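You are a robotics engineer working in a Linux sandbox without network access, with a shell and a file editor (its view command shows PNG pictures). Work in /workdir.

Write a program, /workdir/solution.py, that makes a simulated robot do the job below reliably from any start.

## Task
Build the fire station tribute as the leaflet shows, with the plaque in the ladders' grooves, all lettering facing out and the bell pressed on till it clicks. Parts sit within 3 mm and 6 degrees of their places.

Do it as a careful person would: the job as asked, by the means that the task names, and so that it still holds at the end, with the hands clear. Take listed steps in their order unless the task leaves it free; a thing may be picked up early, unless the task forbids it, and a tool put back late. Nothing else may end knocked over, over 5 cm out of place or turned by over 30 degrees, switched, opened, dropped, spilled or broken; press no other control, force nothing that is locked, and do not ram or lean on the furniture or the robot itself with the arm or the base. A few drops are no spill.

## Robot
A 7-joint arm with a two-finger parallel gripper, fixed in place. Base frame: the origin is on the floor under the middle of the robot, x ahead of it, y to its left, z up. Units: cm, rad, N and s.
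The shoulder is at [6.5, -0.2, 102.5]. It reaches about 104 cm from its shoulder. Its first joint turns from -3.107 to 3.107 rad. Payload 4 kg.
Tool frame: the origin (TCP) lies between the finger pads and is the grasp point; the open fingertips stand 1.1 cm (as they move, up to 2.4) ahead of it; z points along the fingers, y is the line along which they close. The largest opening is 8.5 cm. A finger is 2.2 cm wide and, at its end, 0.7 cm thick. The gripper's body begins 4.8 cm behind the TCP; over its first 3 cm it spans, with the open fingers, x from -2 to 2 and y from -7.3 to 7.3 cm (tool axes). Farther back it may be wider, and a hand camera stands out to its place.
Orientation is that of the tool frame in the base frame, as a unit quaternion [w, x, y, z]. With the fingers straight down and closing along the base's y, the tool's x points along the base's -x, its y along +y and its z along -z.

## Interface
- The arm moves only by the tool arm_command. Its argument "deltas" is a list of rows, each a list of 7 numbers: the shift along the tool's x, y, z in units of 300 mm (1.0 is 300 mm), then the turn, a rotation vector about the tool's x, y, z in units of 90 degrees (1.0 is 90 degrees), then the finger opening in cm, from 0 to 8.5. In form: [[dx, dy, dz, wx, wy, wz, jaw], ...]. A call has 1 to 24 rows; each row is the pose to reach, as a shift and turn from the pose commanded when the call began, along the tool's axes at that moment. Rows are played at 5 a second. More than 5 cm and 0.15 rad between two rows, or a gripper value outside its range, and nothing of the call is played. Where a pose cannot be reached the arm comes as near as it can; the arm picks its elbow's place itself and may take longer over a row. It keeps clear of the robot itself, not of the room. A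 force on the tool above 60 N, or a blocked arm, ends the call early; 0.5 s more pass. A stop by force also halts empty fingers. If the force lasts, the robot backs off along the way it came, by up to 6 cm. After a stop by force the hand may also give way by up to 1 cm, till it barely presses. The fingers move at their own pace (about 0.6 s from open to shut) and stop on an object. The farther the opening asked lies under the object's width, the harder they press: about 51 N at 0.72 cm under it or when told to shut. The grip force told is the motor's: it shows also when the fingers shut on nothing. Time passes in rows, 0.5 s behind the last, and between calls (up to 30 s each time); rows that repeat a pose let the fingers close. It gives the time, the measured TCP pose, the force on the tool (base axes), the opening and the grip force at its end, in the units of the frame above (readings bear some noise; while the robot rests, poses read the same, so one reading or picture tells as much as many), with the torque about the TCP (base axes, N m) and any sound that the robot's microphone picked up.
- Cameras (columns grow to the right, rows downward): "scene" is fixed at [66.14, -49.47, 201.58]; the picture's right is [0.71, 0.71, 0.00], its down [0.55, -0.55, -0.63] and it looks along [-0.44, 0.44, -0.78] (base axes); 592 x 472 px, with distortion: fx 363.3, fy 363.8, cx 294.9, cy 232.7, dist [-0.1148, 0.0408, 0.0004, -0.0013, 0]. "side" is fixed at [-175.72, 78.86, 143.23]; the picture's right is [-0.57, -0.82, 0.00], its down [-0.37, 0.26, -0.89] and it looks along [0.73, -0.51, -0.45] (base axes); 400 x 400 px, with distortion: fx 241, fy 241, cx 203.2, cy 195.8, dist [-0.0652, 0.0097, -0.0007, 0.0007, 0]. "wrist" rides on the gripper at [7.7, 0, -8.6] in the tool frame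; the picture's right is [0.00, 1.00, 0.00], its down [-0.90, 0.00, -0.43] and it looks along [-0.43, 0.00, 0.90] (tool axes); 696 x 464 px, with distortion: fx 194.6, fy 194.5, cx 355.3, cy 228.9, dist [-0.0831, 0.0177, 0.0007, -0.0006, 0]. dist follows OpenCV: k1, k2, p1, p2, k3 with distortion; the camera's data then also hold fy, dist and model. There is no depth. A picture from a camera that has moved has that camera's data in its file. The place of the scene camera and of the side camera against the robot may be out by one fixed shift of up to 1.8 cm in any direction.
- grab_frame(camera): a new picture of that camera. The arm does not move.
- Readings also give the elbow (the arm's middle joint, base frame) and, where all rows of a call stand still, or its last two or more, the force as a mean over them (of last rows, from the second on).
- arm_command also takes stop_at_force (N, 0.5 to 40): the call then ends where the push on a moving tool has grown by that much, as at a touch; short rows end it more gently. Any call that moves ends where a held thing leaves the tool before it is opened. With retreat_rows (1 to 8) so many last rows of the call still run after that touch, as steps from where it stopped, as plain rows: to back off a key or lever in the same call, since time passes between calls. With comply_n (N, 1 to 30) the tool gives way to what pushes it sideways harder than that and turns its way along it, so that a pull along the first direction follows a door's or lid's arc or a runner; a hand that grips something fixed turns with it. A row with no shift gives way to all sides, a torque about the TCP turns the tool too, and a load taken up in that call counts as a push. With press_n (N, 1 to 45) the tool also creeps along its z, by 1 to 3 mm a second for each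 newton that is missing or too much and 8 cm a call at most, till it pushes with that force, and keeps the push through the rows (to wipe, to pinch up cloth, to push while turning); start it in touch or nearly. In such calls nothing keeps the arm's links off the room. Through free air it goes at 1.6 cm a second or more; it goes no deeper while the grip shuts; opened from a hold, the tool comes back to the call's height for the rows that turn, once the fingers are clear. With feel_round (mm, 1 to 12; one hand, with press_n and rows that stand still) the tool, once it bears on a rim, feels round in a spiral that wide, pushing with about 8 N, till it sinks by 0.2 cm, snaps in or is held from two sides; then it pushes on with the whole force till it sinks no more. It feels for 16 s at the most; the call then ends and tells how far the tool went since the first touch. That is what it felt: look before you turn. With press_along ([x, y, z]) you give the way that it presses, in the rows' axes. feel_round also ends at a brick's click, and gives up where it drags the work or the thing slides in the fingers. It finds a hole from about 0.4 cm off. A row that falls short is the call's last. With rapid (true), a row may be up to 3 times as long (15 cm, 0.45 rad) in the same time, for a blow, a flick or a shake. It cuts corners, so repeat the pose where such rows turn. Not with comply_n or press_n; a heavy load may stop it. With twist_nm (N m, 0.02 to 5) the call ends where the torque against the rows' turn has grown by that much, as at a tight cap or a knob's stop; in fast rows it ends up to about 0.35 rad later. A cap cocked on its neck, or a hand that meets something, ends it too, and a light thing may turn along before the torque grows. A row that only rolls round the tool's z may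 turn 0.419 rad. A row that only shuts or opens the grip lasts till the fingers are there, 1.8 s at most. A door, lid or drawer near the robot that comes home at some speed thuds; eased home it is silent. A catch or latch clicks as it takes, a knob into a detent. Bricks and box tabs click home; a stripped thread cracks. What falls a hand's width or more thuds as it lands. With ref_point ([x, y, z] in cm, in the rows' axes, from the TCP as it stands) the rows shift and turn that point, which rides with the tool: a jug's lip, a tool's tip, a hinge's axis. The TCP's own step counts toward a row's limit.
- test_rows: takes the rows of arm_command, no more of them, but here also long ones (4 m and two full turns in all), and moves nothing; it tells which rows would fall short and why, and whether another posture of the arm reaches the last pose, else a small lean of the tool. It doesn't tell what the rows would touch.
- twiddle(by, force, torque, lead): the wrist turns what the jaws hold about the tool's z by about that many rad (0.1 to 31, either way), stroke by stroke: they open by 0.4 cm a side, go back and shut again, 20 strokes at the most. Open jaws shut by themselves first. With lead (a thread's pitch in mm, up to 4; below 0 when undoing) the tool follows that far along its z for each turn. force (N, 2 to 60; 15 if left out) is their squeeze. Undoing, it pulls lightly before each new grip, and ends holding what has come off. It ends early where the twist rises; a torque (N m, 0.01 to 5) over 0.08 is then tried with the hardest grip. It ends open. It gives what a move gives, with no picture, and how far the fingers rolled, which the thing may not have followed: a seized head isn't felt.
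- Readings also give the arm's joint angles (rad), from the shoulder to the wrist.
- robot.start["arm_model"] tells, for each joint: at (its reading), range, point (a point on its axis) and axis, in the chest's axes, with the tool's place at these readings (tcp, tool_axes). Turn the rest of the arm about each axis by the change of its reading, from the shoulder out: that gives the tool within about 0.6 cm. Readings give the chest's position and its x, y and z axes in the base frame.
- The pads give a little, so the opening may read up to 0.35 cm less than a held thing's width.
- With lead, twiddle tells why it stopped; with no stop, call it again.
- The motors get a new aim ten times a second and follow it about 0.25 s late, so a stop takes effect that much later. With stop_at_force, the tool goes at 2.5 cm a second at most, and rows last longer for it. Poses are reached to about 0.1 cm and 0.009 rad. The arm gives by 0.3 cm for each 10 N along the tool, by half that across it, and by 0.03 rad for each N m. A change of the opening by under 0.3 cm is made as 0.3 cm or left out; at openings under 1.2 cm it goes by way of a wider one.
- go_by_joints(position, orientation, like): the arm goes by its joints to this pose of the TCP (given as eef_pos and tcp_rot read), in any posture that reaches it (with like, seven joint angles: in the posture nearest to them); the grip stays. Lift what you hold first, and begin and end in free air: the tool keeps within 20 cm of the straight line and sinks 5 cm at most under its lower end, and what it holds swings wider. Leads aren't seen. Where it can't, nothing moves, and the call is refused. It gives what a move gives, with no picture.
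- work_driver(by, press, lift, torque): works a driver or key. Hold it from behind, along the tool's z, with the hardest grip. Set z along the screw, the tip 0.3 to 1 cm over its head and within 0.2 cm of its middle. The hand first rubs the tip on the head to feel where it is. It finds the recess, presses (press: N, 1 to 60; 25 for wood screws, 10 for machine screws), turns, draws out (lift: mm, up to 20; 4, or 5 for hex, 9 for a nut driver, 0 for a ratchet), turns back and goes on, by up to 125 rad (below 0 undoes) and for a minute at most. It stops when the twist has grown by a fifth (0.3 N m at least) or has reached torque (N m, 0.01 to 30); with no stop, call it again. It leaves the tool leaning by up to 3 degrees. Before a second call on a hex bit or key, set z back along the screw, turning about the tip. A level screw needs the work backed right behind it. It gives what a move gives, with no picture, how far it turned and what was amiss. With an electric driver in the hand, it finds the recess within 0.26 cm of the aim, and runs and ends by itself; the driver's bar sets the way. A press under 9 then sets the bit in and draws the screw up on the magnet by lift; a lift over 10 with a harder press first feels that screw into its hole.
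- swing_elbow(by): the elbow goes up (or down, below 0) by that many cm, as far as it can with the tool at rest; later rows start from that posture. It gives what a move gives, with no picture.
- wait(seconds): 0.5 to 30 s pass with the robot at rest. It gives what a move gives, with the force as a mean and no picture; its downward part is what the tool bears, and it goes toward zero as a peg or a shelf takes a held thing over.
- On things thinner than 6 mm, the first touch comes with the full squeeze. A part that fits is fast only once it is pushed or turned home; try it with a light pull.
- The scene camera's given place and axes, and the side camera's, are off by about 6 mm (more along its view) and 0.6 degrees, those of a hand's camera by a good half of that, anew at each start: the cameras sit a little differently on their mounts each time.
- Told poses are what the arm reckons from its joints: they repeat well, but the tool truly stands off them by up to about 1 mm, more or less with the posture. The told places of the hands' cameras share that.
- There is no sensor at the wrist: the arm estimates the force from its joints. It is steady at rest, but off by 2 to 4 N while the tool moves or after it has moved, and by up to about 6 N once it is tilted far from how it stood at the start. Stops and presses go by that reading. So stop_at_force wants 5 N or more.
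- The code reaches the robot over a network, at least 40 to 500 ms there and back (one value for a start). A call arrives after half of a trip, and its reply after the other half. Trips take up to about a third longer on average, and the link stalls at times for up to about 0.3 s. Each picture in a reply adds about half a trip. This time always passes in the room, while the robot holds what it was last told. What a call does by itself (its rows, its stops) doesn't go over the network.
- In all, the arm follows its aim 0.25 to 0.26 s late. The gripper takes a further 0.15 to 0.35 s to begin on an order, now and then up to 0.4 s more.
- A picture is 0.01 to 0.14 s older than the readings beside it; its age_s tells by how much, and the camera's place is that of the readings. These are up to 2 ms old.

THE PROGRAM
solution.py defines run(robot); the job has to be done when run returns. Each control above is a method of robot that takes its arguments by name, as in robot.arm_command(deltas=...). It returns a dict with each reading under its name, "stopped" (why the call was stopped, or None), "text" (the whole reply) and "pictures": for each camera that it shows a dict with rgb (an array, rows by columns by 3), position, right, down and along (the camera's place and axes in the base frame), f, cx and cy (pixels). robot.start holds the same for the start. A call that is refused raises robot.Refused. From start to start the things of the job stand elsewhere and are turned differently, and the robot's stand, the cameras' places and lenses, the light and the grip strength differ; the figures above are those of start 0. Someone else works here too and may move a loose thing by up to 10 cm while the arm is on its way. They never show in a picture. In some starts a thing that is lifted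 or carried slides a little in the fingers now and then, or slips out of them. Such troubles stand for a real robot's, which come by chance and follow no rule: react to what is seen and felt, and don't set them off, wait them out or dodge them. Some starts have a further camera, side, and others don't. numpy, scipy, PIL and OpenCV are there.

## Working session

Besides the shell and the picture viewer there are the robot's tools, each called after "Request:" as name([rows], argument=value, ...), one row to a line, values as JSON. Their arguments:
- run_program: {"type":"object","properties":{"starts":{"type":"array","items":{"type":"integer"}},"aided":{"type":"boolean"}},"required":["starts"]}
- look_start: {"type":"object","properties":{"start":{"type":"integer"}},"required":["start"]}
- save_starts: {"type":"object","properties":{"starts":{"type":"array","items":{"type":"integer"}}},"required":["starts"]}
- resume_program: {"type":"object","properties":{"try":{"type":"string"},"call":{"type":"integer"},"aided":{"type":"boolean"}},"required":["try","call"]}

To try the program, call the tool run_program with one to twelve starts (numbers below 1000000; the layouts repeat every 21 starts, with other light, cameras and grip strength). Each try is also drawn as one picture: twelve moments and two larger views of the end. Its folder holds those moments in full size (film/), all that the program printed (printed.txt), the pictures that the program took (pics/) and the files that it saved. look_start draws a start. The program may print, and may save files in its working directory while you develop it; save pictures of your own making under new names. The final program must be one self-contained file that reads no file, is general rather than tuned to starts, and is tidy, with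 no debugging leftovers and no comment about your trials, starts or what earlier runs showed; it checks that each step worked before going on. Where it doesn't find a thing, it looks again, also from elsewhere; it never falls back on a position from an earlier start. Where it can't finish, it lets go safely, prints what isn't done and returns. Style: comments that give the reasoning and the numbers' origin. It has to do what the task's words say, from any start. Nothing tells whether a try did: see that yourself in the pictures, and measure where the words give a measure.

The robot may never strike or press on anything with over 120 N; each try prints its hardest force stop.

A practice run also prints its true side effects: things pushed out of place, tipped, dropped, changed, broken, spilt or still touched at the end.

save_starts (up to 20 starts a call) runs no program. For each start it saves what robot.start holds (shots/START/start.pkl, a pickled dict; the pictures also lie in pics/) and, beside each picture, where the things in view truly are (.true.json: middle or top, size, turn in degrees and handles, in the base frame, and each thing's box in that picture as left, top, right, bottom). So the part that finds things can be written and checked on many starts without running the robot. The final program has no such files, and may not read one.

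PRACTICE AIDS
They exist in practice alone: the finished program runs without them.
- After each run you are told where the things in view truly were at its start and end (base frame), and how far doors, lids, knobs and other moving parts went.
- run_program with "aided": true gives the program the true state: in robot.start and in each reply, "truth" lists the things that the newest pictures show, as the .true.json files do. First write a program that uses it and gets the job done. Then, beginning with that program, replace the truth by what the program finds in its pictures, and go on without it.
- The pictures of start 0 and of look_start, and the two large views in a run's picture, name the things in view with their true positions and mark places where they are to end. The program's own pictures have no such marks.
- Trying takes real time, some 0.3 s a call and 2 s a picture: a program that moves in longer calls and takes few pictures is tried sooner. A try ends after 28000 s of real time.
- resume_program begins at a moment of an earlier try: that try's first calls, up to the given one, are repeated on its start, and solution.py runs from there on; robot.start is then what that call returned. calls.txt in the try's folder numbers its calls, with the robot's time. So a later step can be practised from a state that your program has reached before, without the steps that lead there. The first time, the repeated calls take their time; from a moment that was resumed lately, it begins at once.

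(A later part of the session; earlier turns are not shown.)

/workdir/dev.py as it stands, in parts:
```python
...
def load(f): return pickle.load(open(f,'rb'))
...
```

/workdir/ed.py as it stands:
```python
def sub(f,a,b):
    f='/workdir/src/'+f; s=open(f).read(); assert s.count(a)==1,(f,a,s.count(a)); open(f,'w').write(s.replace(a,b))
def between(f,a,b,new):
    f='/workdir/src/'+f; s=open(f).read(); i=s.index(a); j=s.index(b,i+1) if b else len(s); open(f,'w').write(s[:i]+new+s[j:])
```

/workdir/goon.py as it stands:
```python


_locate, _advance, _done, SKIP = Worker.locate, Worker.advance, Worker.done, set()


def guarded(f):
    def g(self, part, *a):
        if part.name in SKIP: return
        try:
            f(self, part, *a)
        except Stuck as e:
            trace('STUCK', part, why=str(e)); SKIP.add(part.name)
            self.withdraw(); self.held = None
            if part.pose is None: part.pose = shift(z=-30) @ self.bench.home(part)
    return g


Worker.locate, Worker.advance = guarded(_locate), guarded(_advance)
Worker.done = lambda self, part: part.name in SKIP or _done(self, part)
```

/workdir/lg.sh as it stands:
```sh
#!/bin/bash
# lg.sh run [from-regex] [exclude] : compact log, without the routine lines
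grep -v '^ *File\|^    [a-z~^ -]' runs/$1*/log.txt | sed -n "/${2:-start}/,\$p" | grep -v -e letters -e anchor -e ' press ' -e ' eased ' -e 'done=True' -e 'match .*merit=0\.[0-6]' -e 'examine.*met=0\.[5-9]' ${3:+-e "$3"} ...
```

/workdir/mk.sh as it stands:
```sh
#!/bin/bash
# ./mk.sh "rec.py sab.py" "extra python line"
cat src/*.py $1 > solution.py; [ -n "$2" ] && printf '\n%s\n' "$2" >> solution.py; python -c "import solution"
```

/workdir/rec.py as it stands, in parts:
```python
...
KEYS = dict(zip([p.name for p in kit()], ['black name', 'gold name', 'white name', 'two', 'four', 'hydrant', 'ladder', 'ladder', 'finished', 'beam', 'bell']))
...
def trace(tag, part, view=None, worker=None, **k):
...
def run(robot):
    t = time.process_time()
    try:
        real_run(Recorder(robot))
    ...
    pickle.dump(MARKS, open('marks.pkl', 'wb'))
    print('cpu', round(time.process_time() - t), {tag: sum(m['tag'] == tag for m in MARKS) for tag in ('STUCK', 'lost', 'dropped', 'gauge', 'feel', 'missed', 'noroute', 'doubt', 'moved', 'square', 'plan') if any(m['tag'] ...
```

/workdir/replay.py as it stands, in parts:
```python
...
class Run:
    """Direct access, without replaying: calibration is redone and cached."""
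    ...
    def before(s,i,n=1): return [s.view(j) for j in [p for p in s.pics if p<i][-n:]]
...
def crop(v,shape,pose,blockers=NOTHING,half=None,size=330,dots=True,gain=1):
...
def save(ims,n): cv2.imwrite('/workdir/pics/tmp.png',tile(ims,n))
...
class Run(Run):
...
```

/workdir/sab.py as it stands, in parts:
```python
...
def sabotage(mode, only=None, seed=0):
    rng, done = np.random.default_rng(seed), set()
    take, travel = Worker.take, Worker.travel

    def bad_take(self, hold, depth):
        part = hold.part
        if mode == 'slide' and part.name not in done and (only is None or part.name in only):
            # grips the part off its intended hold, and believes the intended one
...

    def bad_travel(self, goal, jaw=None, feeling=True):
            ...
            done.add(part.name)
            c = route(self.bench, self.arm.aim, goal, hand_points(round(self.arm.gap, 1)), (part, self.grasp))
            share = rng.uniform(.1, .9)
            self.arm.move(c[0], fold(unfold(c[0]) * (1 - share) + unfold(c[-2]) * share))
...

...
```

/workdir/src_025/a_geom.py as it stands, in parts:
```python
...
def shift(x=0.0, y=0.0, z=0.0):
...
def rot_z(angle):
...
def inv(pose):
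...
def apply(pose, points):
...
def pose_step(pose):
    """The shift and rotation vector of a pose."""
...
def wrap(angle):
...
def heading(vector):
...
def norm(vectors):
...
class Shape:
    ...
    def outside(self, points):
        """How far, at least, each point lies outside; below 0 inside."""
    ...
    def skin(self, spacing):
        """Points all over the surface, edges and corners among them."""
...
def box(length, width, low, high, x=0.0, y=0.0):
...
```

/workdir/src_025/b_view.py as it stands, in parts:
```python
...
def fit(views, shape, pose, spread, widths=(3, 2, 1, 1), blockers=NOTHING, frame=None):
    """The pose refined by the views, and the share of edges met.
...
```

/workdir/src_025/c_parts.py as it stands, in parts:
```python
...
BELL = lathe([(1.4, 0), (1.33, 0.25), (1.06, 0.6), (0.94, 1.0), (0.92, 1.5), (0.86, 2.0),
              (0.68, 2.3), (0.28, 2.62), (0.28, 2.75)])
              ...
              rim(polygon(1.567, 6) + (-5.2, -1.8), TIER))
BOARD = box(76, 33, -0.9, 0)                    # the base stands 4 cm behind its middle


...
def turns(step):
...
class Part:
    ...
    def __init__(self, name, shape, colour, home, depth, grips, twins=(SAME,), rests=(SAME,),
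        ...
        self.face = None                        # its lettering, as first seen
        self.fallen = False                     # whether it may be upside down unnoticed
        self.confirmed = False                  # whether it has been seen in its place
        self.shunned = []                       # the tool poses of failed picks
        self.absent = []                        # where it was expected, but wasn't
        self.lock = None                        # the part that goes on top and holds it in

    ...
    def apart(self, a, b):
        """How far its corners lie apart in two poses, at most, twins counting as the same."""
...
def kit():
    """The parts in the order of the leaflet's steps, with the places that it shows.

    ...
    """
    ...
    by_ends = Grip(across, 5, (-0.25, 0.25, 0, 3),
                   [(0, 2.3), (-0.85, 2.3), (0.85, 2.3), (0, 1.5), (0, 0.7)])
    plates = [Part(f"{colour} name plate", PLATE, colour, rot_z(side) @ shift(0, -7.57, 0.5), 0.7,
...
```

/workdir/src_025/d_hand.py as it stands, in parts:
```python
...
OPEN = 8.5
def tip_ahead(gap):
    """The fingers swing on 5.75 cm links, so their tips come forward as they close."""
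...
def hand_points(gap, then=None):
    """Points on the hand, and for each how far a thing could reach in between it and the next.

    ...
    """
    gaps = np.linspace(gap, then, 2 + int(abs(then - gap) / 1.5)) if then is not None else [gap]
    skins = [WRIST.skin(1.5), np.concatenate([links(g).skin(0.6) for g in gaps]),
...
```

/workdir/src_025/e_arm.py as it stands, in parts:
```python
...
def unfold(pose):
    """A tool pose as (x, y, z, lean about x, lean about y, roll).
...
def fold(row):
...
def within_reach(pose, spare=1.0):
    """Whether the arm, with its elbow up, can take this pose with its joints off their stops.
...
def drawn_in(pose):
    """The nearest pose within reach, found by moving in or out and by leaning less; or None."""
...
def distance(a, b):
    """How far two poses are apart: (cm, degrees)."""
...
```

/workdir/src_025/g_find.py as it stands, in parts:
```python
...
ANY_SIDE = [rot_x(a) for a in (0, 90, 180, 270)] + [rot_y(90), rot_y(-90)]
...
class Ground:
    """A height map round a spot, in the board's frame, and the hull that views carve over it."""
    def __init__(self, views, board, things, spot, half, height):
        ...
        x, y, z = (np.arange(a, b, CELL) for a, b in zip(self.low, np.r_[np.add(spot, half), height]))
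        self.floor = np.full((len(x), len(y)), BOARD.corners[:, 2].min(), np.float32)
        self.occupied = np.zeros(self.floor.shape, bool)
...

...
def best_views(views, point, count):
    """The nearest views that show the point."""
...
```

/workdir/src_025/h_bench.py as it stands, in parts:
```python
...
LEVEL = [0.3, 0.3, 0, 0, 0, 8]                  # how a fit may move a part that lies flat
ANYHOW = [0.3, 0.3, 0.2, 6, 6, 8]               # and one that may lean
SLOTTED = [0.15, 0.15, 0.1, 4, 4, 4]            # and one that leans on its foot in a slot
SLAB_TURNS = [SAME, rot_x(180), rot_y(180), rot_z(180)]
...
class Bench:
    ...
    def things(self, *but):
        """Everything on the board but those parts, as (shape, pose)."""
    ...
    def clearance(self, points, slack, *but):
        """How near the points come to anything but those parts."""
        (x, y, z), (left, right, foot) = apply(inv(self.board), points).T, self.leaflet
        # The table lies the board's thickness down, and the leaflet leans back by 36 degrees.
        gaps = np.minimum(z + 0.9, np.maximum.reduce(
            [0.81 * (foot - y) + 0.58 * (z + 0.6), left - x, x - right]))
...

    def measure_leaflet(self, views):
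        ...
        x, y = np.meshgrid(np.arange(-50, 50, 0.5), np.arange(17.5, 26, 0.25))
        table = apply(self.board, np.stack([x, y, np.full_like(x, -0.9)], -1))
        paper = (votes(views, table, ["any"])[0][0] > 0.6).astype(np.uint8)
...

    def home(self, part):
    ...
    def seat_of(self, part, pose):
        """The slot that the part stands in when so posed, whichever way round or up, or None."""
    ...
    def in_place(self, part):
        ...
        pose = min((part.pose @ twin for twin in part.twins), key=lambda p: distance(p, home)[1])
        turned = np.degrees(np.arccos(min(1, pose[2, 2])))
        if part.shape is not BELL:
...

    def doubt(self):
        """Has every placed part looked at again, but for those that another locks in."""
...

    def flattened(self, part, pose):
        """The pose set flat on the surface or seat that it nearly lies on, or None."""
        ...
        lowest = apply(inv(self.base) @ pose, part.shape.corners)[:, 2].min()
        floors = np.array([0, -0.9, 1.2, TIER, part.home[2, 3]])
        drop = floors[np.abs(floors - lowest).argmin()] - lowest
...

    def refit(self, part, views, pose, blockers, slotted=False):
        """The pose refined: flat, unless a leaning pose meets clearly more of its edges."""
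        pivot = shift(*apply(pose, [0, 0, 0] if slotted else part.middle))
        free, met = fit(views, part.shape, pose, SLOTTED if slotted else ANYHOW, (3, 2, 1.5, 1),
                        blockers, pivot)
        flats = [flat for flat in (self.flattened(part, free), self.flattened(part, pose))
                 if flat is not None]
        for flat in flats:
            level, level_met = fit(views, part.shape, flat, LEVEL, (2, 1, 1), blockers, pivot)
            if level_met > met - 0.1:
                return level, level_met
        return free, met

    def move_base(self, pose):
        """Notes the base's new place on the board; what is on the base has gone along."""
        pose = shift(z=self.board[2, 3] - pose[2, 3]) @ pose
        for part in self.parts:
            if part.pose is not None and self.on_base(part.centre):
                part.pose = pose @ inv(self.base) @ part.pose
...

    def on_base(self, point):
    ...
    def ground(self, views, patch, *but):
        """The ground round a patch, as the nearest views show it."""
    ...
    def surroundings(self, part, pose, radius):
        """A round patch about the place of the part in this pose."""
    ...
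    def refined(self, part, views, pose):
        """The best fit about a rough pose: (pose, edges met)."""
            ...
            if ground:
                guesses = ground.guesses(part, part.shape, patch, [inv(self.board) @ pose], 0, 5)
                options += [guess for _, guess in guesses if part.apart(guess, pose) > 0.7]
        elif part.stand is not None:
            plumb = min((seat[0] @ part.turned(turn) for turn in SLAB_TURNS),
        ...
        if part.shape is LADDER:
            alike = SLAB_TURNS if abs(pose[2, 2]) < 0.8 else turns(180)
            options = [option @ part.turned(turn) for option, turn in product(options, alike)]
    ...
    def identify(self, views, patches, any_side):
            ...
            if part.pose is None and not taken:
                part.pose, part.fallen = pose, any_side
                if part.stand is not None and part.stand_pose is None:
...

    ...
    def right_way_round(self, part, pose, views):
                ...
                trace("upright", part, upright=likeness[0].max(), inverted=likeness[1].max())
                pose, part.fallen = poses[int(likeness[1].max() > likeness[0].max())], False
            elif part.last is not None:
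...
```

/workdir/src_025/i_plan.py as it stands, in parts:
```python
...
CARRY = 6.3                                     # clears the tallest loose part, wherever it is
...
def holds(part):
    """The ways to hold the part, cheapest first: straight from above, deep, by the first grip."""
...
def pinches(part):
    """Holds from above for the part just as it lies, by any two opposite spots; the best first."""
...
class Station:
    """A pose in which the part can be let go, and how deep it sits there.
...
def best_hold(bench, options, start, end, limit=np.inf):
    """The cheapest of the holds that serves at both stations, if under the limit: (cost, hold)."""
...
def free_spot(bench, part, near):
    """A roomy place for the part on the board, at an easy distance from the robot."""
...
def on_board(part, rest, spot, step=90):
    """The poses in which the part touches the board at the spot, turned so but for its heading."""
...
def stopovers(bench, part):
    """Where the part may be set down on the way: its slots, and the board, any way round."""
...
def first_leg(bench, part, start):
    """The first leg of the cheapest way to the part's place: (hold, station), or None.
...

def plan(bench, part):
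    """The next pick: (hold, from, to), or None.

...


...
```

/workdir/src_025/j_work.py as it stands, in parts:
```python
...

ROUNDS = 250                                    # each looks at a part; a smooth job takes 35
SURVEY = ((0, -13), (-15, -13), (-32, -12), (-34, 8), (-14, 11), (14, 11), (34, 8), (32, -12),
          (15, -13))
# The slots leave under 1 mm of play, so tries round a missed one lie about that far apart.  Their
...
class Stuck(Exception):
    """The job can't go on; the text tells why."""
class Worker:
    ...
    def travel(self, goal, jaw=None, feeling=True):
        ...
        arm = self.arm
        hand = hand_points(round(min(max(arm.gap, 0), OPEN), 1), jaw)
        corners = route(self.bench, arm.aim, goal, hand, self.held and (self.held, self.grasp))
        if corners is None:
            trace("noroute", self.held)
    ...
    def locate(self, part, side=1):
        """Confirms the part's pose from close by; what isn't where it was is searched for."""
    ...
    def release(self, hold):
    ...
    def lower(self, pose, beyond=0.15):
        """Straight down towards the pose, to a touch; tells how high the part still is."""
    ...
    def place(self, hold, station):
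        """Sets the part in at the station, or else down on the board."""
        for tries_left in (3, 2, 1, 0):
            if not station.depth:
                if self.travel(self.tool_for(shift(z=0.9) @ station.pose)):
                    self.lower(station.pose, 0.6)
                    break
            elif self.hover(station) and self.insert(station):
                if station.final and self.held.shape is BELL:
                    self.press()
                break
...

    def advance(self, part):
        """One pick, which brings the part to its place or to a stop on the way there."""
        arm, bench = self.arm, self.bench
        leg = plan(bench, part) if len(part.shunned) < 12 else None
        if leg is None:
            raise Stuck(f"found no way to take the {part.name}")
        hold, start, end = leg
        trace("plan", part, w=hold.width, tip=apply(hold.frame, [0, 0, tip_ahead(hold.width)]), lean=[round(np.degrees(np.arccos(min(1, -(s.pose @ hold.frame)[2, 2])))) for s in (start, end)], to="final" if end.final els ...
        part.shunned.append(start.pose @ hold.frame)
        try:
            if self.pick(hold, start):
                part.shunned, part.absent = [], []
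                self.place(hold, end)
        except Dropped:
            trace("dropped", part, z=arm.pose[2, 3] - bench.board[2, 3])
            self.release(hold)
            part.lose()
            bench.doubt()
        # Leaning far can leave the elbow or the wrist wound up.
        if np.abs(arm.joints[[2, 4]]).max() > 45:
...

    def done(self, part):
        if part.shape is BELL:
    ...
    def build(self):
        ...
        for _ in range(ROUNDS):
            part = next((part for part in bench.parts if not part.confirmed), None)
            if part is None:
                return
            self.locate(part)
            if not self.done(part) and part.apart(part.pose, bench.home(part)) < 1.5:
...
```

```bash
cd /workdir && python - <<'E'
from ed import *
sub('c_parts.py','''BOARD = box(76, 33, -0.9, 0)                    # the base stands 4 cm behind its middle
''','''TABLE = -0.9                                    # its height, counted from the board's face
BOARD = box(76, 33, -5, 0)                      # the base stands 4 cm behind its middle
''')
sub('g_find.py','BOARD.corners[:, 2].min(), np.float32)','TABLE, np.float32)')
sub('h_bench.py','''        # The table lies the board's thickness down, and the leaflet leans back by 36 degrees.
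        gaps = np.minimum(z + 0.9,''','''        # The leaflet leans back by 36 degrees.
        gaps = np.minimum(z - TABLE,''')
sub('h_bench.py','np.full_like(x, -0.9)','np.full_like(x, TABLE)')
sub('h_bench.py','np.array([0, -0.9, 1.2,','np.array([0, TABLE, 1.2,')
sub('c_parts.py','''                   [(0, 2.3), (-0.85, 2.3), (0.85, 2.3), (0, 1.5), (0, 0.7)])''',
'''                   [(0, 2.3), (-0.85, 2.3), (0.85, 2.3), (-1.05, 2.3), (0, 1.5), (0, 0.7)])''')
sub('c_parts.py','''        self.fallen = False                     # whether it may be upside down unnoticed
''','''        self.fallen = False                     # whether it may lie on any side
''')
sub('c_parts.py','''        self.shunned = []                       # the tool poses of failed picks
''','''        self.picks = 0
        self.shunned = []                       # the tool poses of failed picks
''')
sub('h_bench.py','np.degrees(np.arccos(min(1, pose[2, 2])))','np.degrees(np.arccos(np.clip(pose[2, 2], -1, 1)))')
sub('h_bench.py','''    def doubt(self):''','''    def astray(self, part):
        """Whether the part lies on the base, but not in its slot."""
        return (part.pose is not None and self.on_base(part.centre)
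                and self.seat_of(part, part.pose) is None)

    def doubt(self):''')
between('h_bench.py','    def refit(self','    def move_base(',
'''    def refit(self, part, views, pose, blockers, slotted=False):
        """The pose refined: flat, unless a leaning pose meets clearly more of its edges."""
        pivot = shift(*apply(pose, [0, 0, 0] if slotted else part.middle))
        free, met = fit(views, part.shape, pose, SLOTTED if slotted else ANYHOW, (3, 2, 1.5, 1),
                        blockers, pivot)
        flats = [flat for flat in (self.flattened(part, free), self.flattened(part, pose))
                 if flat is not None]
        for flat in flats:
            level, level_met = fit(views, part.shape, flat, LEVEL, (2, 1, 1), blockers, pivot)
            if level_met > met - 0.1:
                return level, level_met
        if self.seat_of(part, free) is None:
            # A part neither hangs in the air nor reaches into what it lies on.
            gap = self.clearance(apply(free, part.shape.skin(0.3)), 0, part)
            met -= np.clip(abs(gap) - 0.3, 0, 0.25)
        return free, met

''')
sub('h_bench.py','''                guesses = ground.guesses(part, part.shape, patch, [inv(self.board) @ pose], 0, 5)
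''','''                # What has fallen may have rolled on since, or have been set down on an edge.
                rests = [inv(self.board) @ pose] + ANY_SIDE * part.fallen
                guesses = ground.guesses(part, part.shape, patch, rests, 0, 4 + len(rests))
''')
sub('h_bench.py','part.pose, part.fallen = pose, any_side','part.pose, part.fallen = pose, part.fallen or any_side')
sub('h_bench.py','pose, part.fallen = poses[int(likeness[1].max() > likeness[0].max())], False','pose = poses[int(likeness[1].max() > likeness[0].max())]')

between('i_plan.py','def plan(bench, part):',None,'''def fetch(bench, part, start, options):
    """The cheapest leg by one of the holds into the open, if possible on to a rest; or None."""
    as_it_lies = on_board(part, part.pose, free_spot(bench, part, part.centre))
    least, leg = np.inf, None
    for there in [*stopovers(bench, part), *(Station(pose, toll=1) for pose in as_it_lies)]:
        cost, hold = best_hold(bench, [] if there.depth else options, start, there, least)
        if hold:
            least, leg = cost, (hold, there)
    return leg


def blocked(bench, part):
    """Whether the hand has no room at the part's place."""
    goal = Station(bench.home(part), part.depth)
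    return all(goal.room(bench, hold) < 0 for hold in holds(part))


def plan(bench, part, aside):
    """The next pick, towards the part's place or just aside: (hold, from, to), or None.

    A part that no proper hold fits where it lies, or that they keep failing on, is pinched.
    """
    if not aside and blocked(bench, part):
        return None
    seat = bench.seat_of(part, part.pose)
    start = Station(part.pose, seat[1] if seat else 0.0, shunned=part.shunned)
    leg = fetch(bench, part, start, holds(part)) if aside else first_leg(bench, part, start)
    if leg is None or (len(part.shunned) % 4 == 3 and not seat):
        usable = (hold for hold in pinches(part) if start.cost(bench, hold) < np.inf)
        leg = fetch(bench, part, start, list(islice(usable, 80))) or leg
    return leg and (leg[0], start, leg[1])


def obstacle(bench, part):
    """The neighbour that is most in the hand's way at the part, or at its place; or None."""
    at_place = not bench.astray(part) and blocked(bench, part)
    spot = apply(bench.home(part) if at_place else part.pose, part.middle)

    def margin(other):
        # The hand widens upwards, at about 45 degrees.
        offsets = apply(other.pose, other.core) - spot
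        return (norm(offsets[:, :2]) - np.clip(offsets[:, 2], 0, 6)).min()

    return min((other for other in bench.parts if other is not part and other.pose is not None
                and not other.locked and margin(other) < 4),
               key=lambda other: margin(other) + 3 * other.confirmed, default=None)


def route(bench, start, goal, gap, jaw, held):
    """Corners of a free way for the tool: up, across and down, as low as is safe; or None.

    On the way across, the opening goes from gap to jaw.  held is None, or a part and its pose in
    the tool frame.
    """
    carried = apply(held[1], held[0].shape.skin(0.4)) if held else np.zeros((0, 3))
    leaving, crossing, arriving = (
        (np.r_[points, carried], np.r_[slack, np.zeros(len(carried))])
        for points, slack in (hand_points(gap), hand_points(gap, jaw), hand_points(jaw)))

    def room(pose, hand):
        return bench.clearance(apply(pose, hand[0]), hand[1], *held[:1] if held else ())

    def free(a, b, hand, least):
        return all(within_reach(pose, 0) and room(pose, hand) > least
                   for pose in between(a, b, 1.5))

    def raised(pose, level):
        lowest = apply(pose, crossing[0])[:, 2].min() - bench.base[2, 3]
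        return pose if lowest > level else drawn_in(shift(z=level - lowest) @ pose)

    # At its ends the way may be as tight as they are.
    first, last = min(room(start, leaving), 0.7) - 0.1, min(room(goal, arriving), 0.7) - 0.1
    if distance(start, goal)[0] < 3 and free(start, goal, crossing, min(first, last)):
        return [goal]
    for level in np.arange(CARRY, 26, 1.5):
        up, over = raised(start, level), raised(goal, level)
        if (up is None or over is None or not free(start, up, leaving, first)
                or not free(goal, over, arriving, last)):
            continue
        least = 0.9
        if level > 22:
            least = min(least, room(up, crossing) - 0.1, room(over, crossing) - 0.1)
        halfway = drawn_in(fold((unfold(up) + unfold(over)) / 2))
        for corners in [[up, over]] + [[up, halfway, over]] * (halfway is not None):
            if all(free(a, b, crossing, least) for a, b in zip(corners, corners[1:])):
                return corners + [goal]
    return None
''')
sub('d_hand.py','if then is not None else [gap]','if then not in (None, gap) else [gap]')
sub('j_work.py','''        hand = hand_points(round(min(max(arm.gap, 0), OPEN), 1), jaw)
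        corners = route(self.bench, arm.aim, goal, hand, self.held and (self.held, self.grasp))
''','''        gap = round(min(max(arm.gap, 0), OPEN), 1)
        corners = route(self.bench, arm.aim, goal, gap, jaw or gap,
                        self.held and (self.held, self.grasp))
''')
sub('j_work.py','''                    self.lower(station.pose, 0.6)
                    break
''','''                    self.lower(station.pose, 0.6)
                    self.release(hold)
                    part.pose = part.last = station.then.pose
                    return
''')
sub('j_work.py','''        """Sets the part in at the station, or else down on the board."""
''','''        """Sets the part in at the station, or else down on the board."""
        part = self.held
''')
sub('j_work.py','station.final and self.held.shape is BELL','station.final and part.shape is BELL')
between('j_work.py','    def advance(self, part):','        trace("plan"','''    def carry(self, hold, start, end):
        """One pick, which brings a part to its place or to a stop on the way there."""
        arm, bench, part = self.arm, self.bench, hold.part
        part.confirmed, part.picks = False, part.picks + 1
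        if part.picks > PICKS:
            raise Stuck(f"too many tries with the {part.name}")
''')
sub('j_work.py','''    def done(self, part):''','''    def advance(self, part):
        """Moves the part on; neighbours that leave no room for that are set aside first."""
        bench = self.bench
        for _ in range(4):
            leg = plan(bench, part, bench.astray(part))
            other = None if leg else obstacle(bench, part)
            if other:
                trace("clear", other)
                self.locate(other)
                leg = plan(bench, other, True)
            if leg is None:
                break
            self.carry(*leg)
            if not other:
                return
            self.locate(part)
        raise Stuck(f"found no way to move the {part.name}")

    def done(self, part):''')
sub('j_work.py','''            part = next((part for part in bench.parts if not part.confirmed), None)
            if part is None:
                return
''','''            waiting = [part for part in bench.parts if not part.confirmed]
            if not waiting:
                return
            # What has fallen on to the base may hide or block the others, so it comes off first.
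            part = next(filter(bench.astray, waiting), waiting[0])
''')
sub('j_work.py','''ROUNDS = 250                                    # each looks at a part; a smooth job takes 35
''','''ROUNDS = 250                                    # each looks at a part; a smooth job takes 35
PICKS = 18                                      # for one part; after a fall it may need five
''')
E
sed -i 's/c = route(self.bench, self.arm.aim, goal, hand_points(round(self.arm.gap, 1)), (part, self.grasp))/g = round(self.arm.gap, 1); c = route(self.bench, self.arm.aim, goal, g, g, (part, self.grasp))/' sab.py
sed -i "s/'square', 'plan')/'square', 'clear', 'plan')/" rec.py
cat > q.py <<'E'
from replay import *
import time
for run,n,name in [('025_start57',605,'digit 4'),('025_start58',573,'black name plate'),('025_start58',902,'white name plate'),('025_start58',902,'plaque')]:
    r=Run(run,n,'seen'); b=r.bench; p=[p for p in b.parts if p.name==name][0]
    t=time.time(); leg=plan(b,p,b.astray(p)); o=obstacle(b,p)
    print(name,b.astray(p),leg and (leg[0].width,leg[0].grip is not None,leg[2].final),o and o.name,round(time.time()-t))
    if leg:
        hold=leg[0]; print('  route',route(b,r.m['aim'],p.pose@hold.frame@shift(z=-hold.back),8.5,hold.opening,None) is not None)
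    if o:
        t=time.time(); leg=plan(b,o,True); print('  other',leg and (leg[0].width,leg[0].grip is not None,leg[2].pose[2,:3]),round(time.time()-t))
for run,n in [('025_start57',1249),('025_start57',1264),('025_start58',1192),('025_start58',1243),('025_start60',1270),('025_start60',1289)]:
    r=Run(run,n,'seen'); b=r.bench; p=b.parts[9]; p.fallen=True
    t=time.time(); pose,met=b.refined(p,r.before(n,2),p.pose); print(run,n,pose[2,:3],round(met,2),round(time.time()-t))
E
python q.py
```

```text
digit 4 False (np.float64(3.0649890438320746), False, False) left ladder 26
  route False
  other (1, True, array([-0., -0.,  1.])) 3
black name plate False None hydrant 15
  other (2.44, True, array([0., 0., 1.])) 1
white name plate False None plaque 5
  other (6.1, True, array([0., 1., 0.])) 0
plaque True (6.1, True, False) right ladder 0
  route True
  other (1, True, array([-0.,  0.,  1.])) 4
025_start57 1249 [-0. -0.  1.] 0.63 1
025_start57 1264 [-0.  0. -1.] 0.59 1
025_start58 1192 [ 0.01  0.   -1.  ] 0.56 1
025_start58 1243 [-0. -0. -1.] 0.61 1
025_start60 1270 [-0. -0.  1.] 0.74 1
025_start60 1289 [-0. -0.  1.] 0.72 1
```

```bash
cd /workdir && python - <<'E'
from ed import *
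sub('h_bench.py','''            met -= np.clip(abs(gap) - 0.3, 0, 0.25)
''','''            met -= np.interp(gap, [-0.55, -0.25, 0.3, 0.45], [0.45, 0, 0, 0.15])
''')
E
cat > q.py <<'E'
from replay import *
import time
r=Run('025_start58',573,'seen'); b=r.bench; p=b.parts[0]
print(pose_step(inv(b.home(p))@p.pose), blocked(b,p))
start=Station(p.pose,p.depth); goal=Station(b.home(p),p.depth,final=True)
def rooms(h,st):
    tool=st.pose@h.frame; out=[]
    for sh,po in b.things(p):
        pts,sl=hand_points(h.opening); out.append((sh.outside(apply(inv(po)@tool,pts))-sl).min())
    return np.array(out)
res=[]
for h in holds(p):
    tool=p.pose@h.frame
    if -tool[2,2]>.8 and h.sound and within_reach(tool):
        a=rooms(h,start); res.append((a.min(),a.argmin(),h.width,apply(h.frame,[0,0,tip_ahead(h.width)]),np.degrees(np.arccos(-tool[2,2])),goal.room(b,h)))
for x in sorted(res,key=lambda x:-x[0])[:8]: print(x)
b.parts[5].pose=None; print(plan(b,p,False))
r=Run('025_start57',605,'seen'); b=r.bench; p=b.parts[4]
hold,start,end=plan(b,p,False)
goal=p.pose@hold.frame@shift(z=-hold.back); pts,sl=hand_points(hold.opening)
for h in np.arange(4,14,1.5):
    d=drawn_in(shift(z=h)@goal); print(h,[round(b.clearance(apply(g,pts),sl),2) for g in between(goal,d,1.5)],[within_reach(g,0) for g in between(goal,d,1.5)])
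E
python q.py
```

```text
[  0.    -0.06  -0.1  -11.05   2.04  -0.98] False
(np.float64(0.14292615221418448), np.int64(11), 5, array([-0.  , -0.77,  0.95]), np.float64(19.02618459489546), -1)
(np.float64(0.1429261522141836), np.int64(11), 5, array([-0.  , -0.77,  0.95]), np.float64(19.02618459489546), -1)
(np.float64(0.11598449038758218), np.int64(0), 5, array([-0.  , -0.6 ,  1.52]), np.float64(33.97964660416369), np.float64(0.22999587634581364))
(np.float64(0.11598449038758218), np.int64(0), 5, array([-0.  , -0.6 ,  1.52]), np.float64(33.97964660416369), -1)
(np.float64(0.07344006485594257), np.int64(0), 5, array([-0.  , -0.77,  1.75]), np.float64(19.02618459489546), np.float64(0.23140808143207037))
(np.float64(0.07344006485594257), np.int64(0), 5, array([-0.  , -0.77,  1.75]), np.float64(19.02618459489546), np.float64(0.23140808143207037))
(np.float64(0.07100008907310595), np.int64(0), 5, array([-0.  , -0.8 ,  1.38]), np.float64(4.381228974779255), -1)
(np.float64(0.07100008907310507), np.int64(0), 5, array([-0.  , -0.8 ,  1.38]), np.float64(4.381228974779255), -1)
(<dev.Hold object at 0x7f27f2909130>, <dev.Station object at 0x7f27f2704180>, <dev.Station object at 0x7f27f2926720>)
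4.0 [np.float64(0.23), np.float64(-0.02), np.float64(0.24)] [np.True_, np.True_, np.True_]
5.5 [np.float64(0.29), np.float64(0.1), np.float64(0.22), np.float64(0.46)] [np.True_, np.True_, np.True_, np.True_]
7.0 [np.float64(0.33), np.float64(0.18), np.float64(0.21), np.float64(0.61), np.float64(0.95)] [np.True_, np.True_, np.True_, np.True_, np.True_]
8.5 [np.float64(0.23), np.float64(-0.02), np.float64(0.24), np.float64(0.21), np.float64(0.46), np.float64(1.2)] [np.True_, np.True_, np.True_, np.True_, np.True_, np.True_]
10.0 [np.float64(0.26), np.float64(0.05), np.float64(0.23), np.float64(0.35), np.float64(0.63), np.float64(1.27), np.float64(10.66)] [np.True_, np.True_, np.True_, np.True_, np.True_, np.True_, np.True_]
11.5 [np.float64(0.2), np.float64(-0.08), np.float64(0.24), np.float64(0.09), np.float64(0.3), np.float64(1.33), np.float64(11.07), np.float64(12.13)] [np.True_, np.True_, np.True_, np.True_, np.True_, np.True_, np.True_, np.True_]
13.0 [np.float64(0.23), np.float64(-0.02), np.float64(0.24), np.float64(0.21), np.float64(0.46), np.float64(1.37), np.float64(10.93), np.float64(11.96), np.float64(13.0)] [np.True_, np.True_, np.True_, np.True_, np.True_, np.True_, np.True_, np.True_, np.True_]
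```

```bash
cd /workdir && python - <<'E'
from ed import *
between('j_work.py','    def advance(self, part):','    def done(self',
'''    def advance(self, part):
        """Moves the part on.  Where no pick fits, or they keep failing, neighbours go aside first."""
        bench = self.bench
        for _ in range(4):
            leg = plan(bench, part, bench.astray(part))
            other = obstacle(bench, part) if leg is None or len(part.shunned) > 4 else None
            if other:
                trace("clear", other)
                self.locate(other)
                leg, part.shunned = plan(bench, other, True), []
            if leg is None:
                break
            self.carry(*leg)
            if not other:
                return
            self.locate(part)
        raise Stuck(f"found no way to move the {part.name}")

''')
E
cat > q.py <<'E'
from replay import *
import time
for run,n in [('025_start57',1249),('025_start57',1264),('025_start58',1192),('025_start58',1243),('025_start60',1270),('025_start60',1289)]:
    r=Run(run,n,'seen'); b=r.bench; p=b.parts[9]; p.fallen=True
    t=time.time(); pose,met=b.refined(p,r.before(n,2),p.pose); print(run,n,pose[2,:3],round(met,2),round(time.time()-t))
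E
python q.py;  W=135 ./lg.sh 025_start59 start 'match\|hover\|done=True' | grep -v 'before.*met=\.[5-9]\|grip gap\|lower.*height=-\?\.0' | sed -n '/hydrant sabotage/,$p' | head -120
```

```text
025_start57 1249 [-0. -0.  1.] 0.63 1
025_start57 1264 [ 0.   -0.47  0.88] 0.58 1
025_start58 1192 [ 0.    1.   -0.07] 0.5 1
025_start58 1243 [-0. -0. -1.] 0.42 1
025_start60 1270 [-0. -0.  1.] 0.74 1
025_start60 1289 [-0. -0.  1.] 0.72 1
 501 hydrant sabotage share=.84 z=86.95
 503 hydrant dropped z=12.11
 549 hydrant seen err[-.09 -.26 -.05] yaw4 tilt92 off=[-.81 .59 -.01] done=False
 549 hydrant plan w=2.44 tip=[.38 -.22 3.7 ] lean=[31, 48] to=aslant up=[-.17 .12 .98]
 563 square joints=[77.29 69.1 -31.4 56.49 50.19 107.6 18.39]
 570 hydrant seen err[-.16 .13 -.02] yaw118 tilt0 off=[0 0 1.] done=False
 570 hydrant plan w=2.44 tip=[0 0 3.45] lean=[0, 0] to=final up=[0 0 1.]
 593 hydrant examine met=.49 shade=.89
 597 left ladder seen err[.08 .03 -.07] yaw1 tilt0 off=[0 0 1.] done=False
 597 left ladder plan w=1 tip=[0 0 7.6] lean=[0, 0] to=final up=[0 0 1.]
 606 left ladder sabotage share=.16 z=92.62
 608 left ladder dropped z=17.78
 633 black examine met=.47 shade=.49
 655 hydrant examine met=.49 shade=.9
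 659 left ladder seen err[.05 0 -.07] yaw1 tilt0 off=[0 0 1.] done=False
 659 left ladder plan w=1 tip=[0 0 7.6] lean=[0, 0] to=final up=[0 0 1.]
 681 left ladder examine met=.48 shade=.61
 686 right ladder seen err[.1 .02 -.07] yaw1 tilt0 off=[0 0 1.] done=False
 686 right ladder plan w=1 tip=[0 0 7.6] lean=[0, 0] to=final up=[0 0 1.]
 695 right ladder sabotage share=.2 z=91.1
 697 right ladder dropped z=16.26
 722 black examine met=.49 shade=.47
 748 left ladder examine met=.49 shade=.63
 753 right ladder examine met=.38 shade=.56
 753 right ladder seen err[-.01 .5 -1.29] yaw93 tilt0 off=[-.77 0 .64] done=False
 753 right ladder plan w=1 tip=[.85 0 7.95] lean=[5, 45] to=slot up=[0 0 1.]
 758 right ladder before err[-.73 -4.19 2.4 ] yaw86 tilt90 met=.31 w=1 kind=grip lean=5.17
 761 right ladder missed stopped=None
 786 right ladder seen err[.01 -.01 0 ] yaw0 tilt90 off=[-.69 -.72 0 ] done=False
 786 right ladder plan w=2.29 tip=[.47 .49 5.99] lean=[0, 0] to=board up=[-.69 -.72 0 ]
 805 right ladder examine met=.38 shade=.77
 805 right ladder seen err[.05 -.09 -.07] yaw-113 tilt90 off=[.61 .8 .01] done=False
 805 right ladder plan w=2.43 tip=[-.26 -.34 4.76] lean=[0, 0] to=board up=[.61 .8 .01]
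 809 right ladder before err[.02 -.27 -.04] yaw-113 tilt90 met=.27 w=2.43 kind=pinch lean=.06
 833 right ladder seen err[.09 .01 -.07] yaw93 tilt90 off=[-1. 0 0] done=False
 833 right ladder plan w=1 tip=[-.48 0 1.08] lean=[30, 60] to=board up=[0 0 1.]
 845 right ladder lower height=.11 stopped=True off=[.01 .03 .11 .05 -.09 .14]
 847 square joints=[-34.32 81.42 -52.2 59.99 -.69 79.18 114.59]
 854 right ladder seen err[.1 .02 -.07] yaw0 tilt0 off=[0 0 1.] done=False
 854 right ladder plan w=1 tip=[0 0 7.6] lean=[0, 0] to=final up=[0 0 1.]
 881 plaque seen err[.03 -.02 -.07] yaw-0 tilt0 off=[0 0 1.] done=False
 881 plaque plan w=.4 tip=[0 0 5.2] lean=[0, 0] to=final up=[0 0 1.]
 890 plaque sabotage share=.86 z=94.77
 891 event heard=thud stopped= guard=None
 892 plaque dropped z=19.94
 951 plaque upright upright=.29 inverted=.9
 951 plaque seen err[.15 -.02 -.07] yaw1 tilt0 off=[0 0 1.] done=False
 951 plaque plan w=6.1 tip=[0 0 5.2] lean=[0, 0] to=slot up=[0 0 1.]
 997 left ladder examine met=.49 shade=.61
1006 plaque seen err[.08 .07 -.07] yaw-1 tilt0 off=[0 0 1.] done=False
1006 plaque plan w=.4 tip=[0 0 5.2] lean=[0, 0] to=final up=[0 0 1.]
1032 beam seen err[.11 .05 -.07] yaw180 tilt0 off=[0 0 1.] done=False
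1032 beam plan w=1.8 tip=[0 0 .3] lean=[0, 0] to=final up=[0 0 1.]
1041 beam sabotage share=.6 z=89.81
1043 beam dropped z=14.99
1077 white doubt err[.06 .06 -.04] yaw0 tilt10 off=[-.03 -.05 .05 -8.8 .05 .15]
1081 white seen err[.03 .07 -.05] yaw0 tilt10 off=[0 -.15 .99] done=False
1081 white plan w=5 tip=[0 -.77 1.75] lean=[22, 30] to=final up=[0 0 1.]
1097 square joints=[-6.47 61.19 -58.33 99.18 36.1 33.58 47.1 ]
1104 black examine met=.48 shade=.48
1138 plaque examine met=.41 shade=.62
1142 beam seen err[.12 .04 -.07] yaw0 tilt90 off=[0 -1. 0] done=False
1142 beam plan w=1.4 tip=[-2.2 -.55 .7 ] lean=[0, 45] to=aslant up=[0 -.71 .71]
1161 beam examine met=.43 shade=1.0
1161 beam seen err[.09 .01 .11] yaw-180 tilt0 off=[0 -.43 .9 ] done=False
1161 beam plan w=1.8 tip=[0 0 .8] lean=[25, 0] to=board up=[0 0 1.]
1165 beam before err[.12 .04 .11] yaw-180 tilt0 met=.43 w=1.8 kind=grip lean=25.51
1168 beam missed stopped=None
1176 beam seen err[.05 -.01 -.07] yaw-0 tilt0 off=[0 0 1.] done=False
1176 beam plan w=1.8 tip=[0 0 .3] lean=[0, 0] to=final up=[0 0 1.]
1204 bell seen err[.01 .02 -.09] yaw166 tilt0 off=[0 0 1.] done=False
1204 bell plan w=1.86 tip=[0 0 .9] lean=[0, 0] to=final up=[0 0 1.]
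1213 bell sabotage share=.4 z=91.9
1214 event heard=thud stopped= guard=None
1215 bell dropped z=17.06
1271 bell seen err[.03 .02 .03] yaw-84 tilt102 off=[.98 0 -.19] done=False
1271 bell plan w=1.86 tip=[-.48 0 2.13] lean=[4, 4] to=board up=[.98 0 -.19]
1290 bell seen err[.01 .05 0 ] yaw-85 tilt102 off=[.98 0 -.2 ] done=False
1290 bell plan w=1.86 tip=[-.24 0 1.94] lean=[26, 45] to=aslant up=[.5 0 .87]
1308 bell examine met=.35 shade=.87
1308 bell seen err[.04 .56 .26] yaw53 tilt0 off=[.38 -.02 .92] done=False
1308 bell plan w=1.86 tip=[0 0 .9] lean=[23, 0] to=board up=[0 0 1.]
1312 bell before err[.09 .57 .25] yaw53 tilt0 met=.31 w=1.86 kind=grip lean=22.18
1318 bell lower height=.78 stopped=True off=[.04 .03 .78 .07 -.07 -.21]
1325 bell seen err[.09 .08 -.1 ] yaw-63 tilt0 off=[0 0 1.] done=False
1325 bell plan w=1.86 tip=[0 0 .9] lean=[0, 0] to=final up=[0 0 1.]
1342 bell lower height=.12 stopped=False off=[-.04 -.03 .12 -.18 .17 .09]
1348 event heard=snap stopped= guard=None
1388 bell examine met=.47 shade=1.0
```

```bash
cd /workdir && python - <<'E'
from ed import *
between('h_bench.py','    def ground(self, views','    def surroundings(',
'''    def ground(self, views, patch, *but):
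        """The ground round a patch, with room for those parts, as the nearest views show it."""
        middle = patch.mean(0)
        near = best_views(views, apply(self.board, [*middle, 1]), 5)
        half = np.abs(patch - middle).max(0) + max([3] + [norm(p.size) / 2 + 0.7 for p in but])
        return Ground(near, self.board, self.things(*but), middle, half, 15) if near else None

''')
E
cat > q.py <<'E'
from replay import *
import time
ims=[]
for run,n,k in [('025_start57',1249,9),('025_start57',1264,9),('025_start58',1192,9),('025_start58',1243,9),('025_start60',1270,9),('025_start59',1161,9),('025_start59',753,7),('025_start59',805,7),('025_start59',1308,10)]:
    r=Run(run,n,'seen'); b=r.bench; p=b.parts[k]; p.fallen=True; V=r.before(n,2)
    t=time.time(); pose,met=b.refined(p,V,p.pose); print(run,n,pose[2,:3],round(met,2),round(time.time()-t))
    if k!=9 or n==1243: ims+=[crop(v,p.shape,pose,half=7,size=380) for v in V]
save(ims,4)
E
python q.py
```

```text
025_start57 1249 [-0. -0.  1.] 0.64 1
025_start57 1264 [ 0.   -0.47  0.88] 0.58 1
025_start58 1192 [-0.    1.    0.07] 0.5 1
025_start58 1243 [ 0. -0.  1.] 0.81 1
025_start60 1270 [0. 0. 1.] 0.74 1
025_start59 1161 [-0. -0.  1.] 0.67 1
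025_start59 753 [-0.  0. -1.] 0.49 5
025_start59 805 [-1. -0.  0.] 0.59 3
025_start59 1308 [0. 0. 1.] 0.57 1
```

View /workdir/pics/tmp.png

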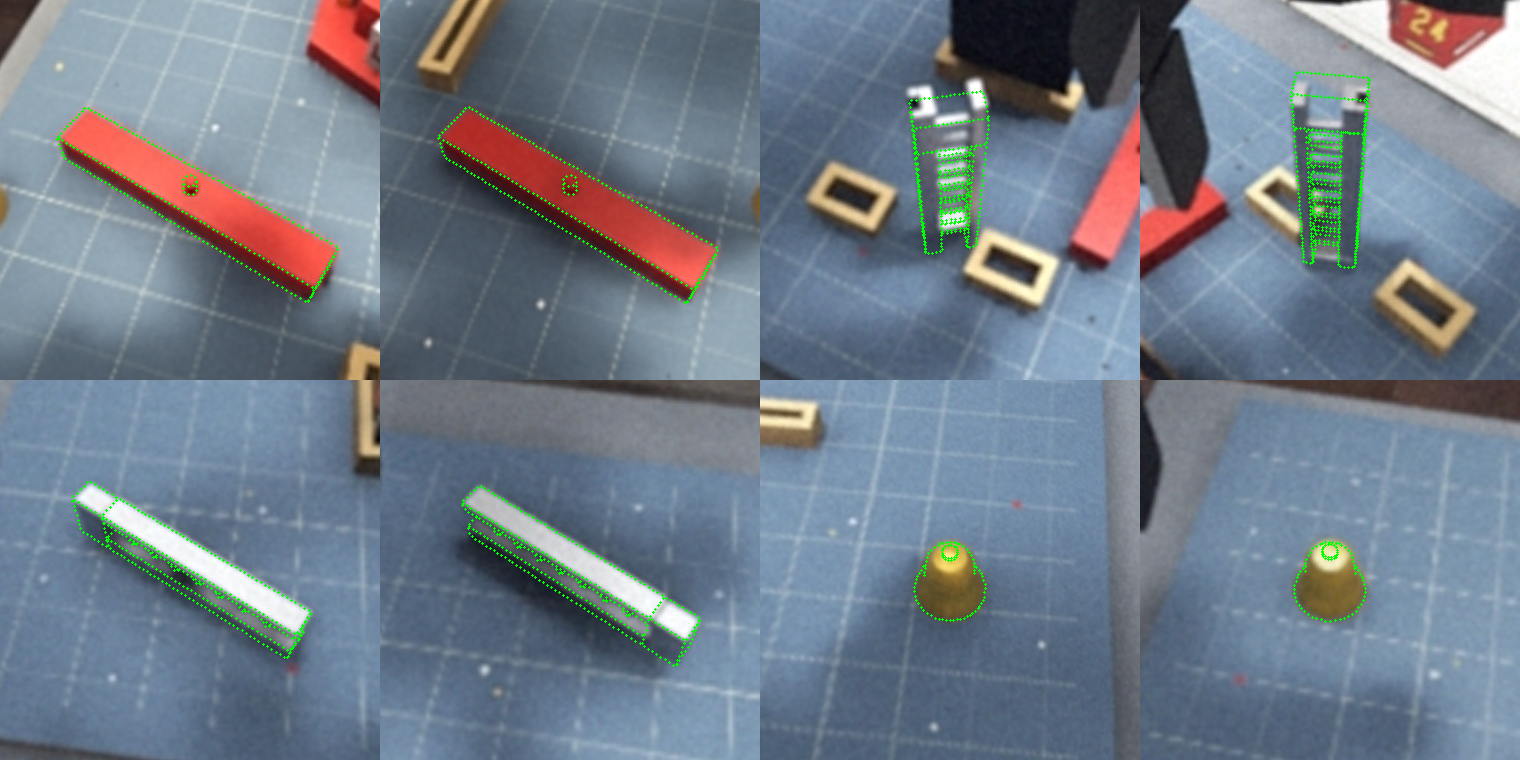

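```bash
cd /workdir && python - <<'E'
from ed import *
between('h_bench.py','                # What has fallen may have rolled on since','        elif part.stand is not None:',
'''                # What has fallen may have rolled on since, or have been taken for the wrong side up.
                rests = [(inv(self.board) @ pose, 5)] + [(side, 2) for side in ANY_SIDE] * part.fallen
                options += [guess for rest, count in rests
                            for _, guess in ground.guesses(part, part.shape, patch, [rest], 0, count)
                            if part.apart(guess, pose) > 0.7]
''')
sub('h_bench.py','alike = SLAB_TURNS if abs(pose[2, 2]) < 0.8 else turns(180)','alike = SLAB_TURNS if part.fallen else turns(180)')
E
python q.py
```

```text
025_start57 1249 [ 0. -0.  1.] 0.64 2
025_start57 1264 [-0. -0.  1.] 0.79 1
025_start58 1192 [-0.  0.  1.] 0.79 2
025_start58 1243 [ 0. -0.  1.] 0.81 1
025_start60 1270 [0. 0. 1.] 0.74 1
025_start59 1161 [-0. -0.  1.] 0.67 2
025_start59 753 [-0.  0.  1.] 0.63 8
025_start59 805 [-1. -0.  0.] 0.59 8
025_start59 1308 [0. 0. 1.] 0.57 1
```

```bash
cd /workdir && python - <<'E'
s=open('sab.py').read()
s=s.replace("""    rng, done = np.random.default_rng(seed), set()
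""","""    done, box_ = set(), {}

    def dice(self):
        if 'rng' not in box_:
            box_['rng'] = rng = np.random.default_rng([seed, int(abs(self.offset[:3, 3]).sum() * 1e6)])
            box_['only'] = list(rng.permutation([p.name for p in kit()])[:only]) if isinstance(only, int) else only
        return box_['rng'], box_['only']
""")
s=s.replace("        part = hold.part\n","        part = hold.part; rng, only = dice(self)\n").replace("        part = self.held\n","        part = self.held; rng, only = dice(self)\n")
s=s.replace("share = rng.uniform(.1, .9)","share = min(1, rng.uniform(.1, 1.2))")
open('sab.py','w').write(s)
E
cat > brief.py <<'E'
# one line for each aided run: true errors at the end, against the base
from replay import *
def verdict(d):
    calls=load(d+'/calls.pkl'); T={}
    for c in calls[::-1]:
        o=c[2]
        if o and 'truth' in o:
            tr=o['truth']; tr=tr['things'] if isinstance(tr,dict) else tr
            for t in tr or []:
                same=[u for u in tr if u['name']==t['name']]
                if len(same)>len(T.get(t['name'],[])): T[t['name']]=same
    b=[t for n,t in T.items() if 'large red' in n][0][0]
    bad=[]
    B=shift(*b['centre'][:2],74.9)@rot_z(b['yaw'])
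    for p in kit():
        c=[t for n,L in T.items() for t in L if KEYS[p.name] in n]
        want=apply(B@p.home,p.middle); t=min(c,key=lambda t:norm(t['centre']-want))
        e=norm(t['centre']-want); step={'hydrant':120,'beam':180,'bell':1}.get(p.name,360)
        y=wrap((t['yaw']-heading((B@p.home)[:3,0]))*360/step)*step/360
        if e>(.45 if p.name=='hydrant' else .25) or abs(y)>4.5 or t['tilt']>4.5: bad.append(f"{p.name} e={e:.2f} yaw={y:.0f} tilt={t['tilt']}")
    return f"base yaw {b['yaw']} "+('; '.join(bad) or 'OK')
for d in sorted(sum([glob.glob(f'runs/{a}*') for a in sys.argv[1:]],[])): print(d[5:],verdict(d))
E
python brief.py 024 025; ./mk.sh "rec.py sab.py goon.py" "sabotage('drop', only=4, seed=1)"
```

```text
024_start42 base yaw -45.0 OK
024_start43 base yaw -45.0 OK
024_start44 base yaw -45.0 OK
024_start45 base yaw -45.0 OK
024_start46 base yaw -45.0 OK
024_start47 base yaw -45.0 OK
024_start48 base yaw -45.0 OK
024_start49 base yaw -45.0 OK
024_start51 base yaw -45.0 OK
024_start53 base yaw -45.0 OK
024_start54 base yaw -43.0 OK
024_start56 base yaw -45.0 OK
025_start57 base yaw -45.0 white name plate e=0.04 yaw=-180 tilt=180; digit 4 e=21.59 yaw=-127 tilt=0; beam e=26.08 yaw=74 tilt=0; bell e=34.85 yaw=0 tilt=0
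025_start58 base yaw -45.0 black name plate e=0.13 yaw=0 tilt=10; white name plate e=0.29 yaw=0 tilt=10; beam e=20.57 yaw=75 tilt=0; bell e=29.37 yaw=0 tilt=0
025_start59 base yaw -45.0 OK
025_start60 base yaw -45.0 beam e=23.46 yaw=75 tilt=0; bell e=31.18 yaw=0 tilt=0
```

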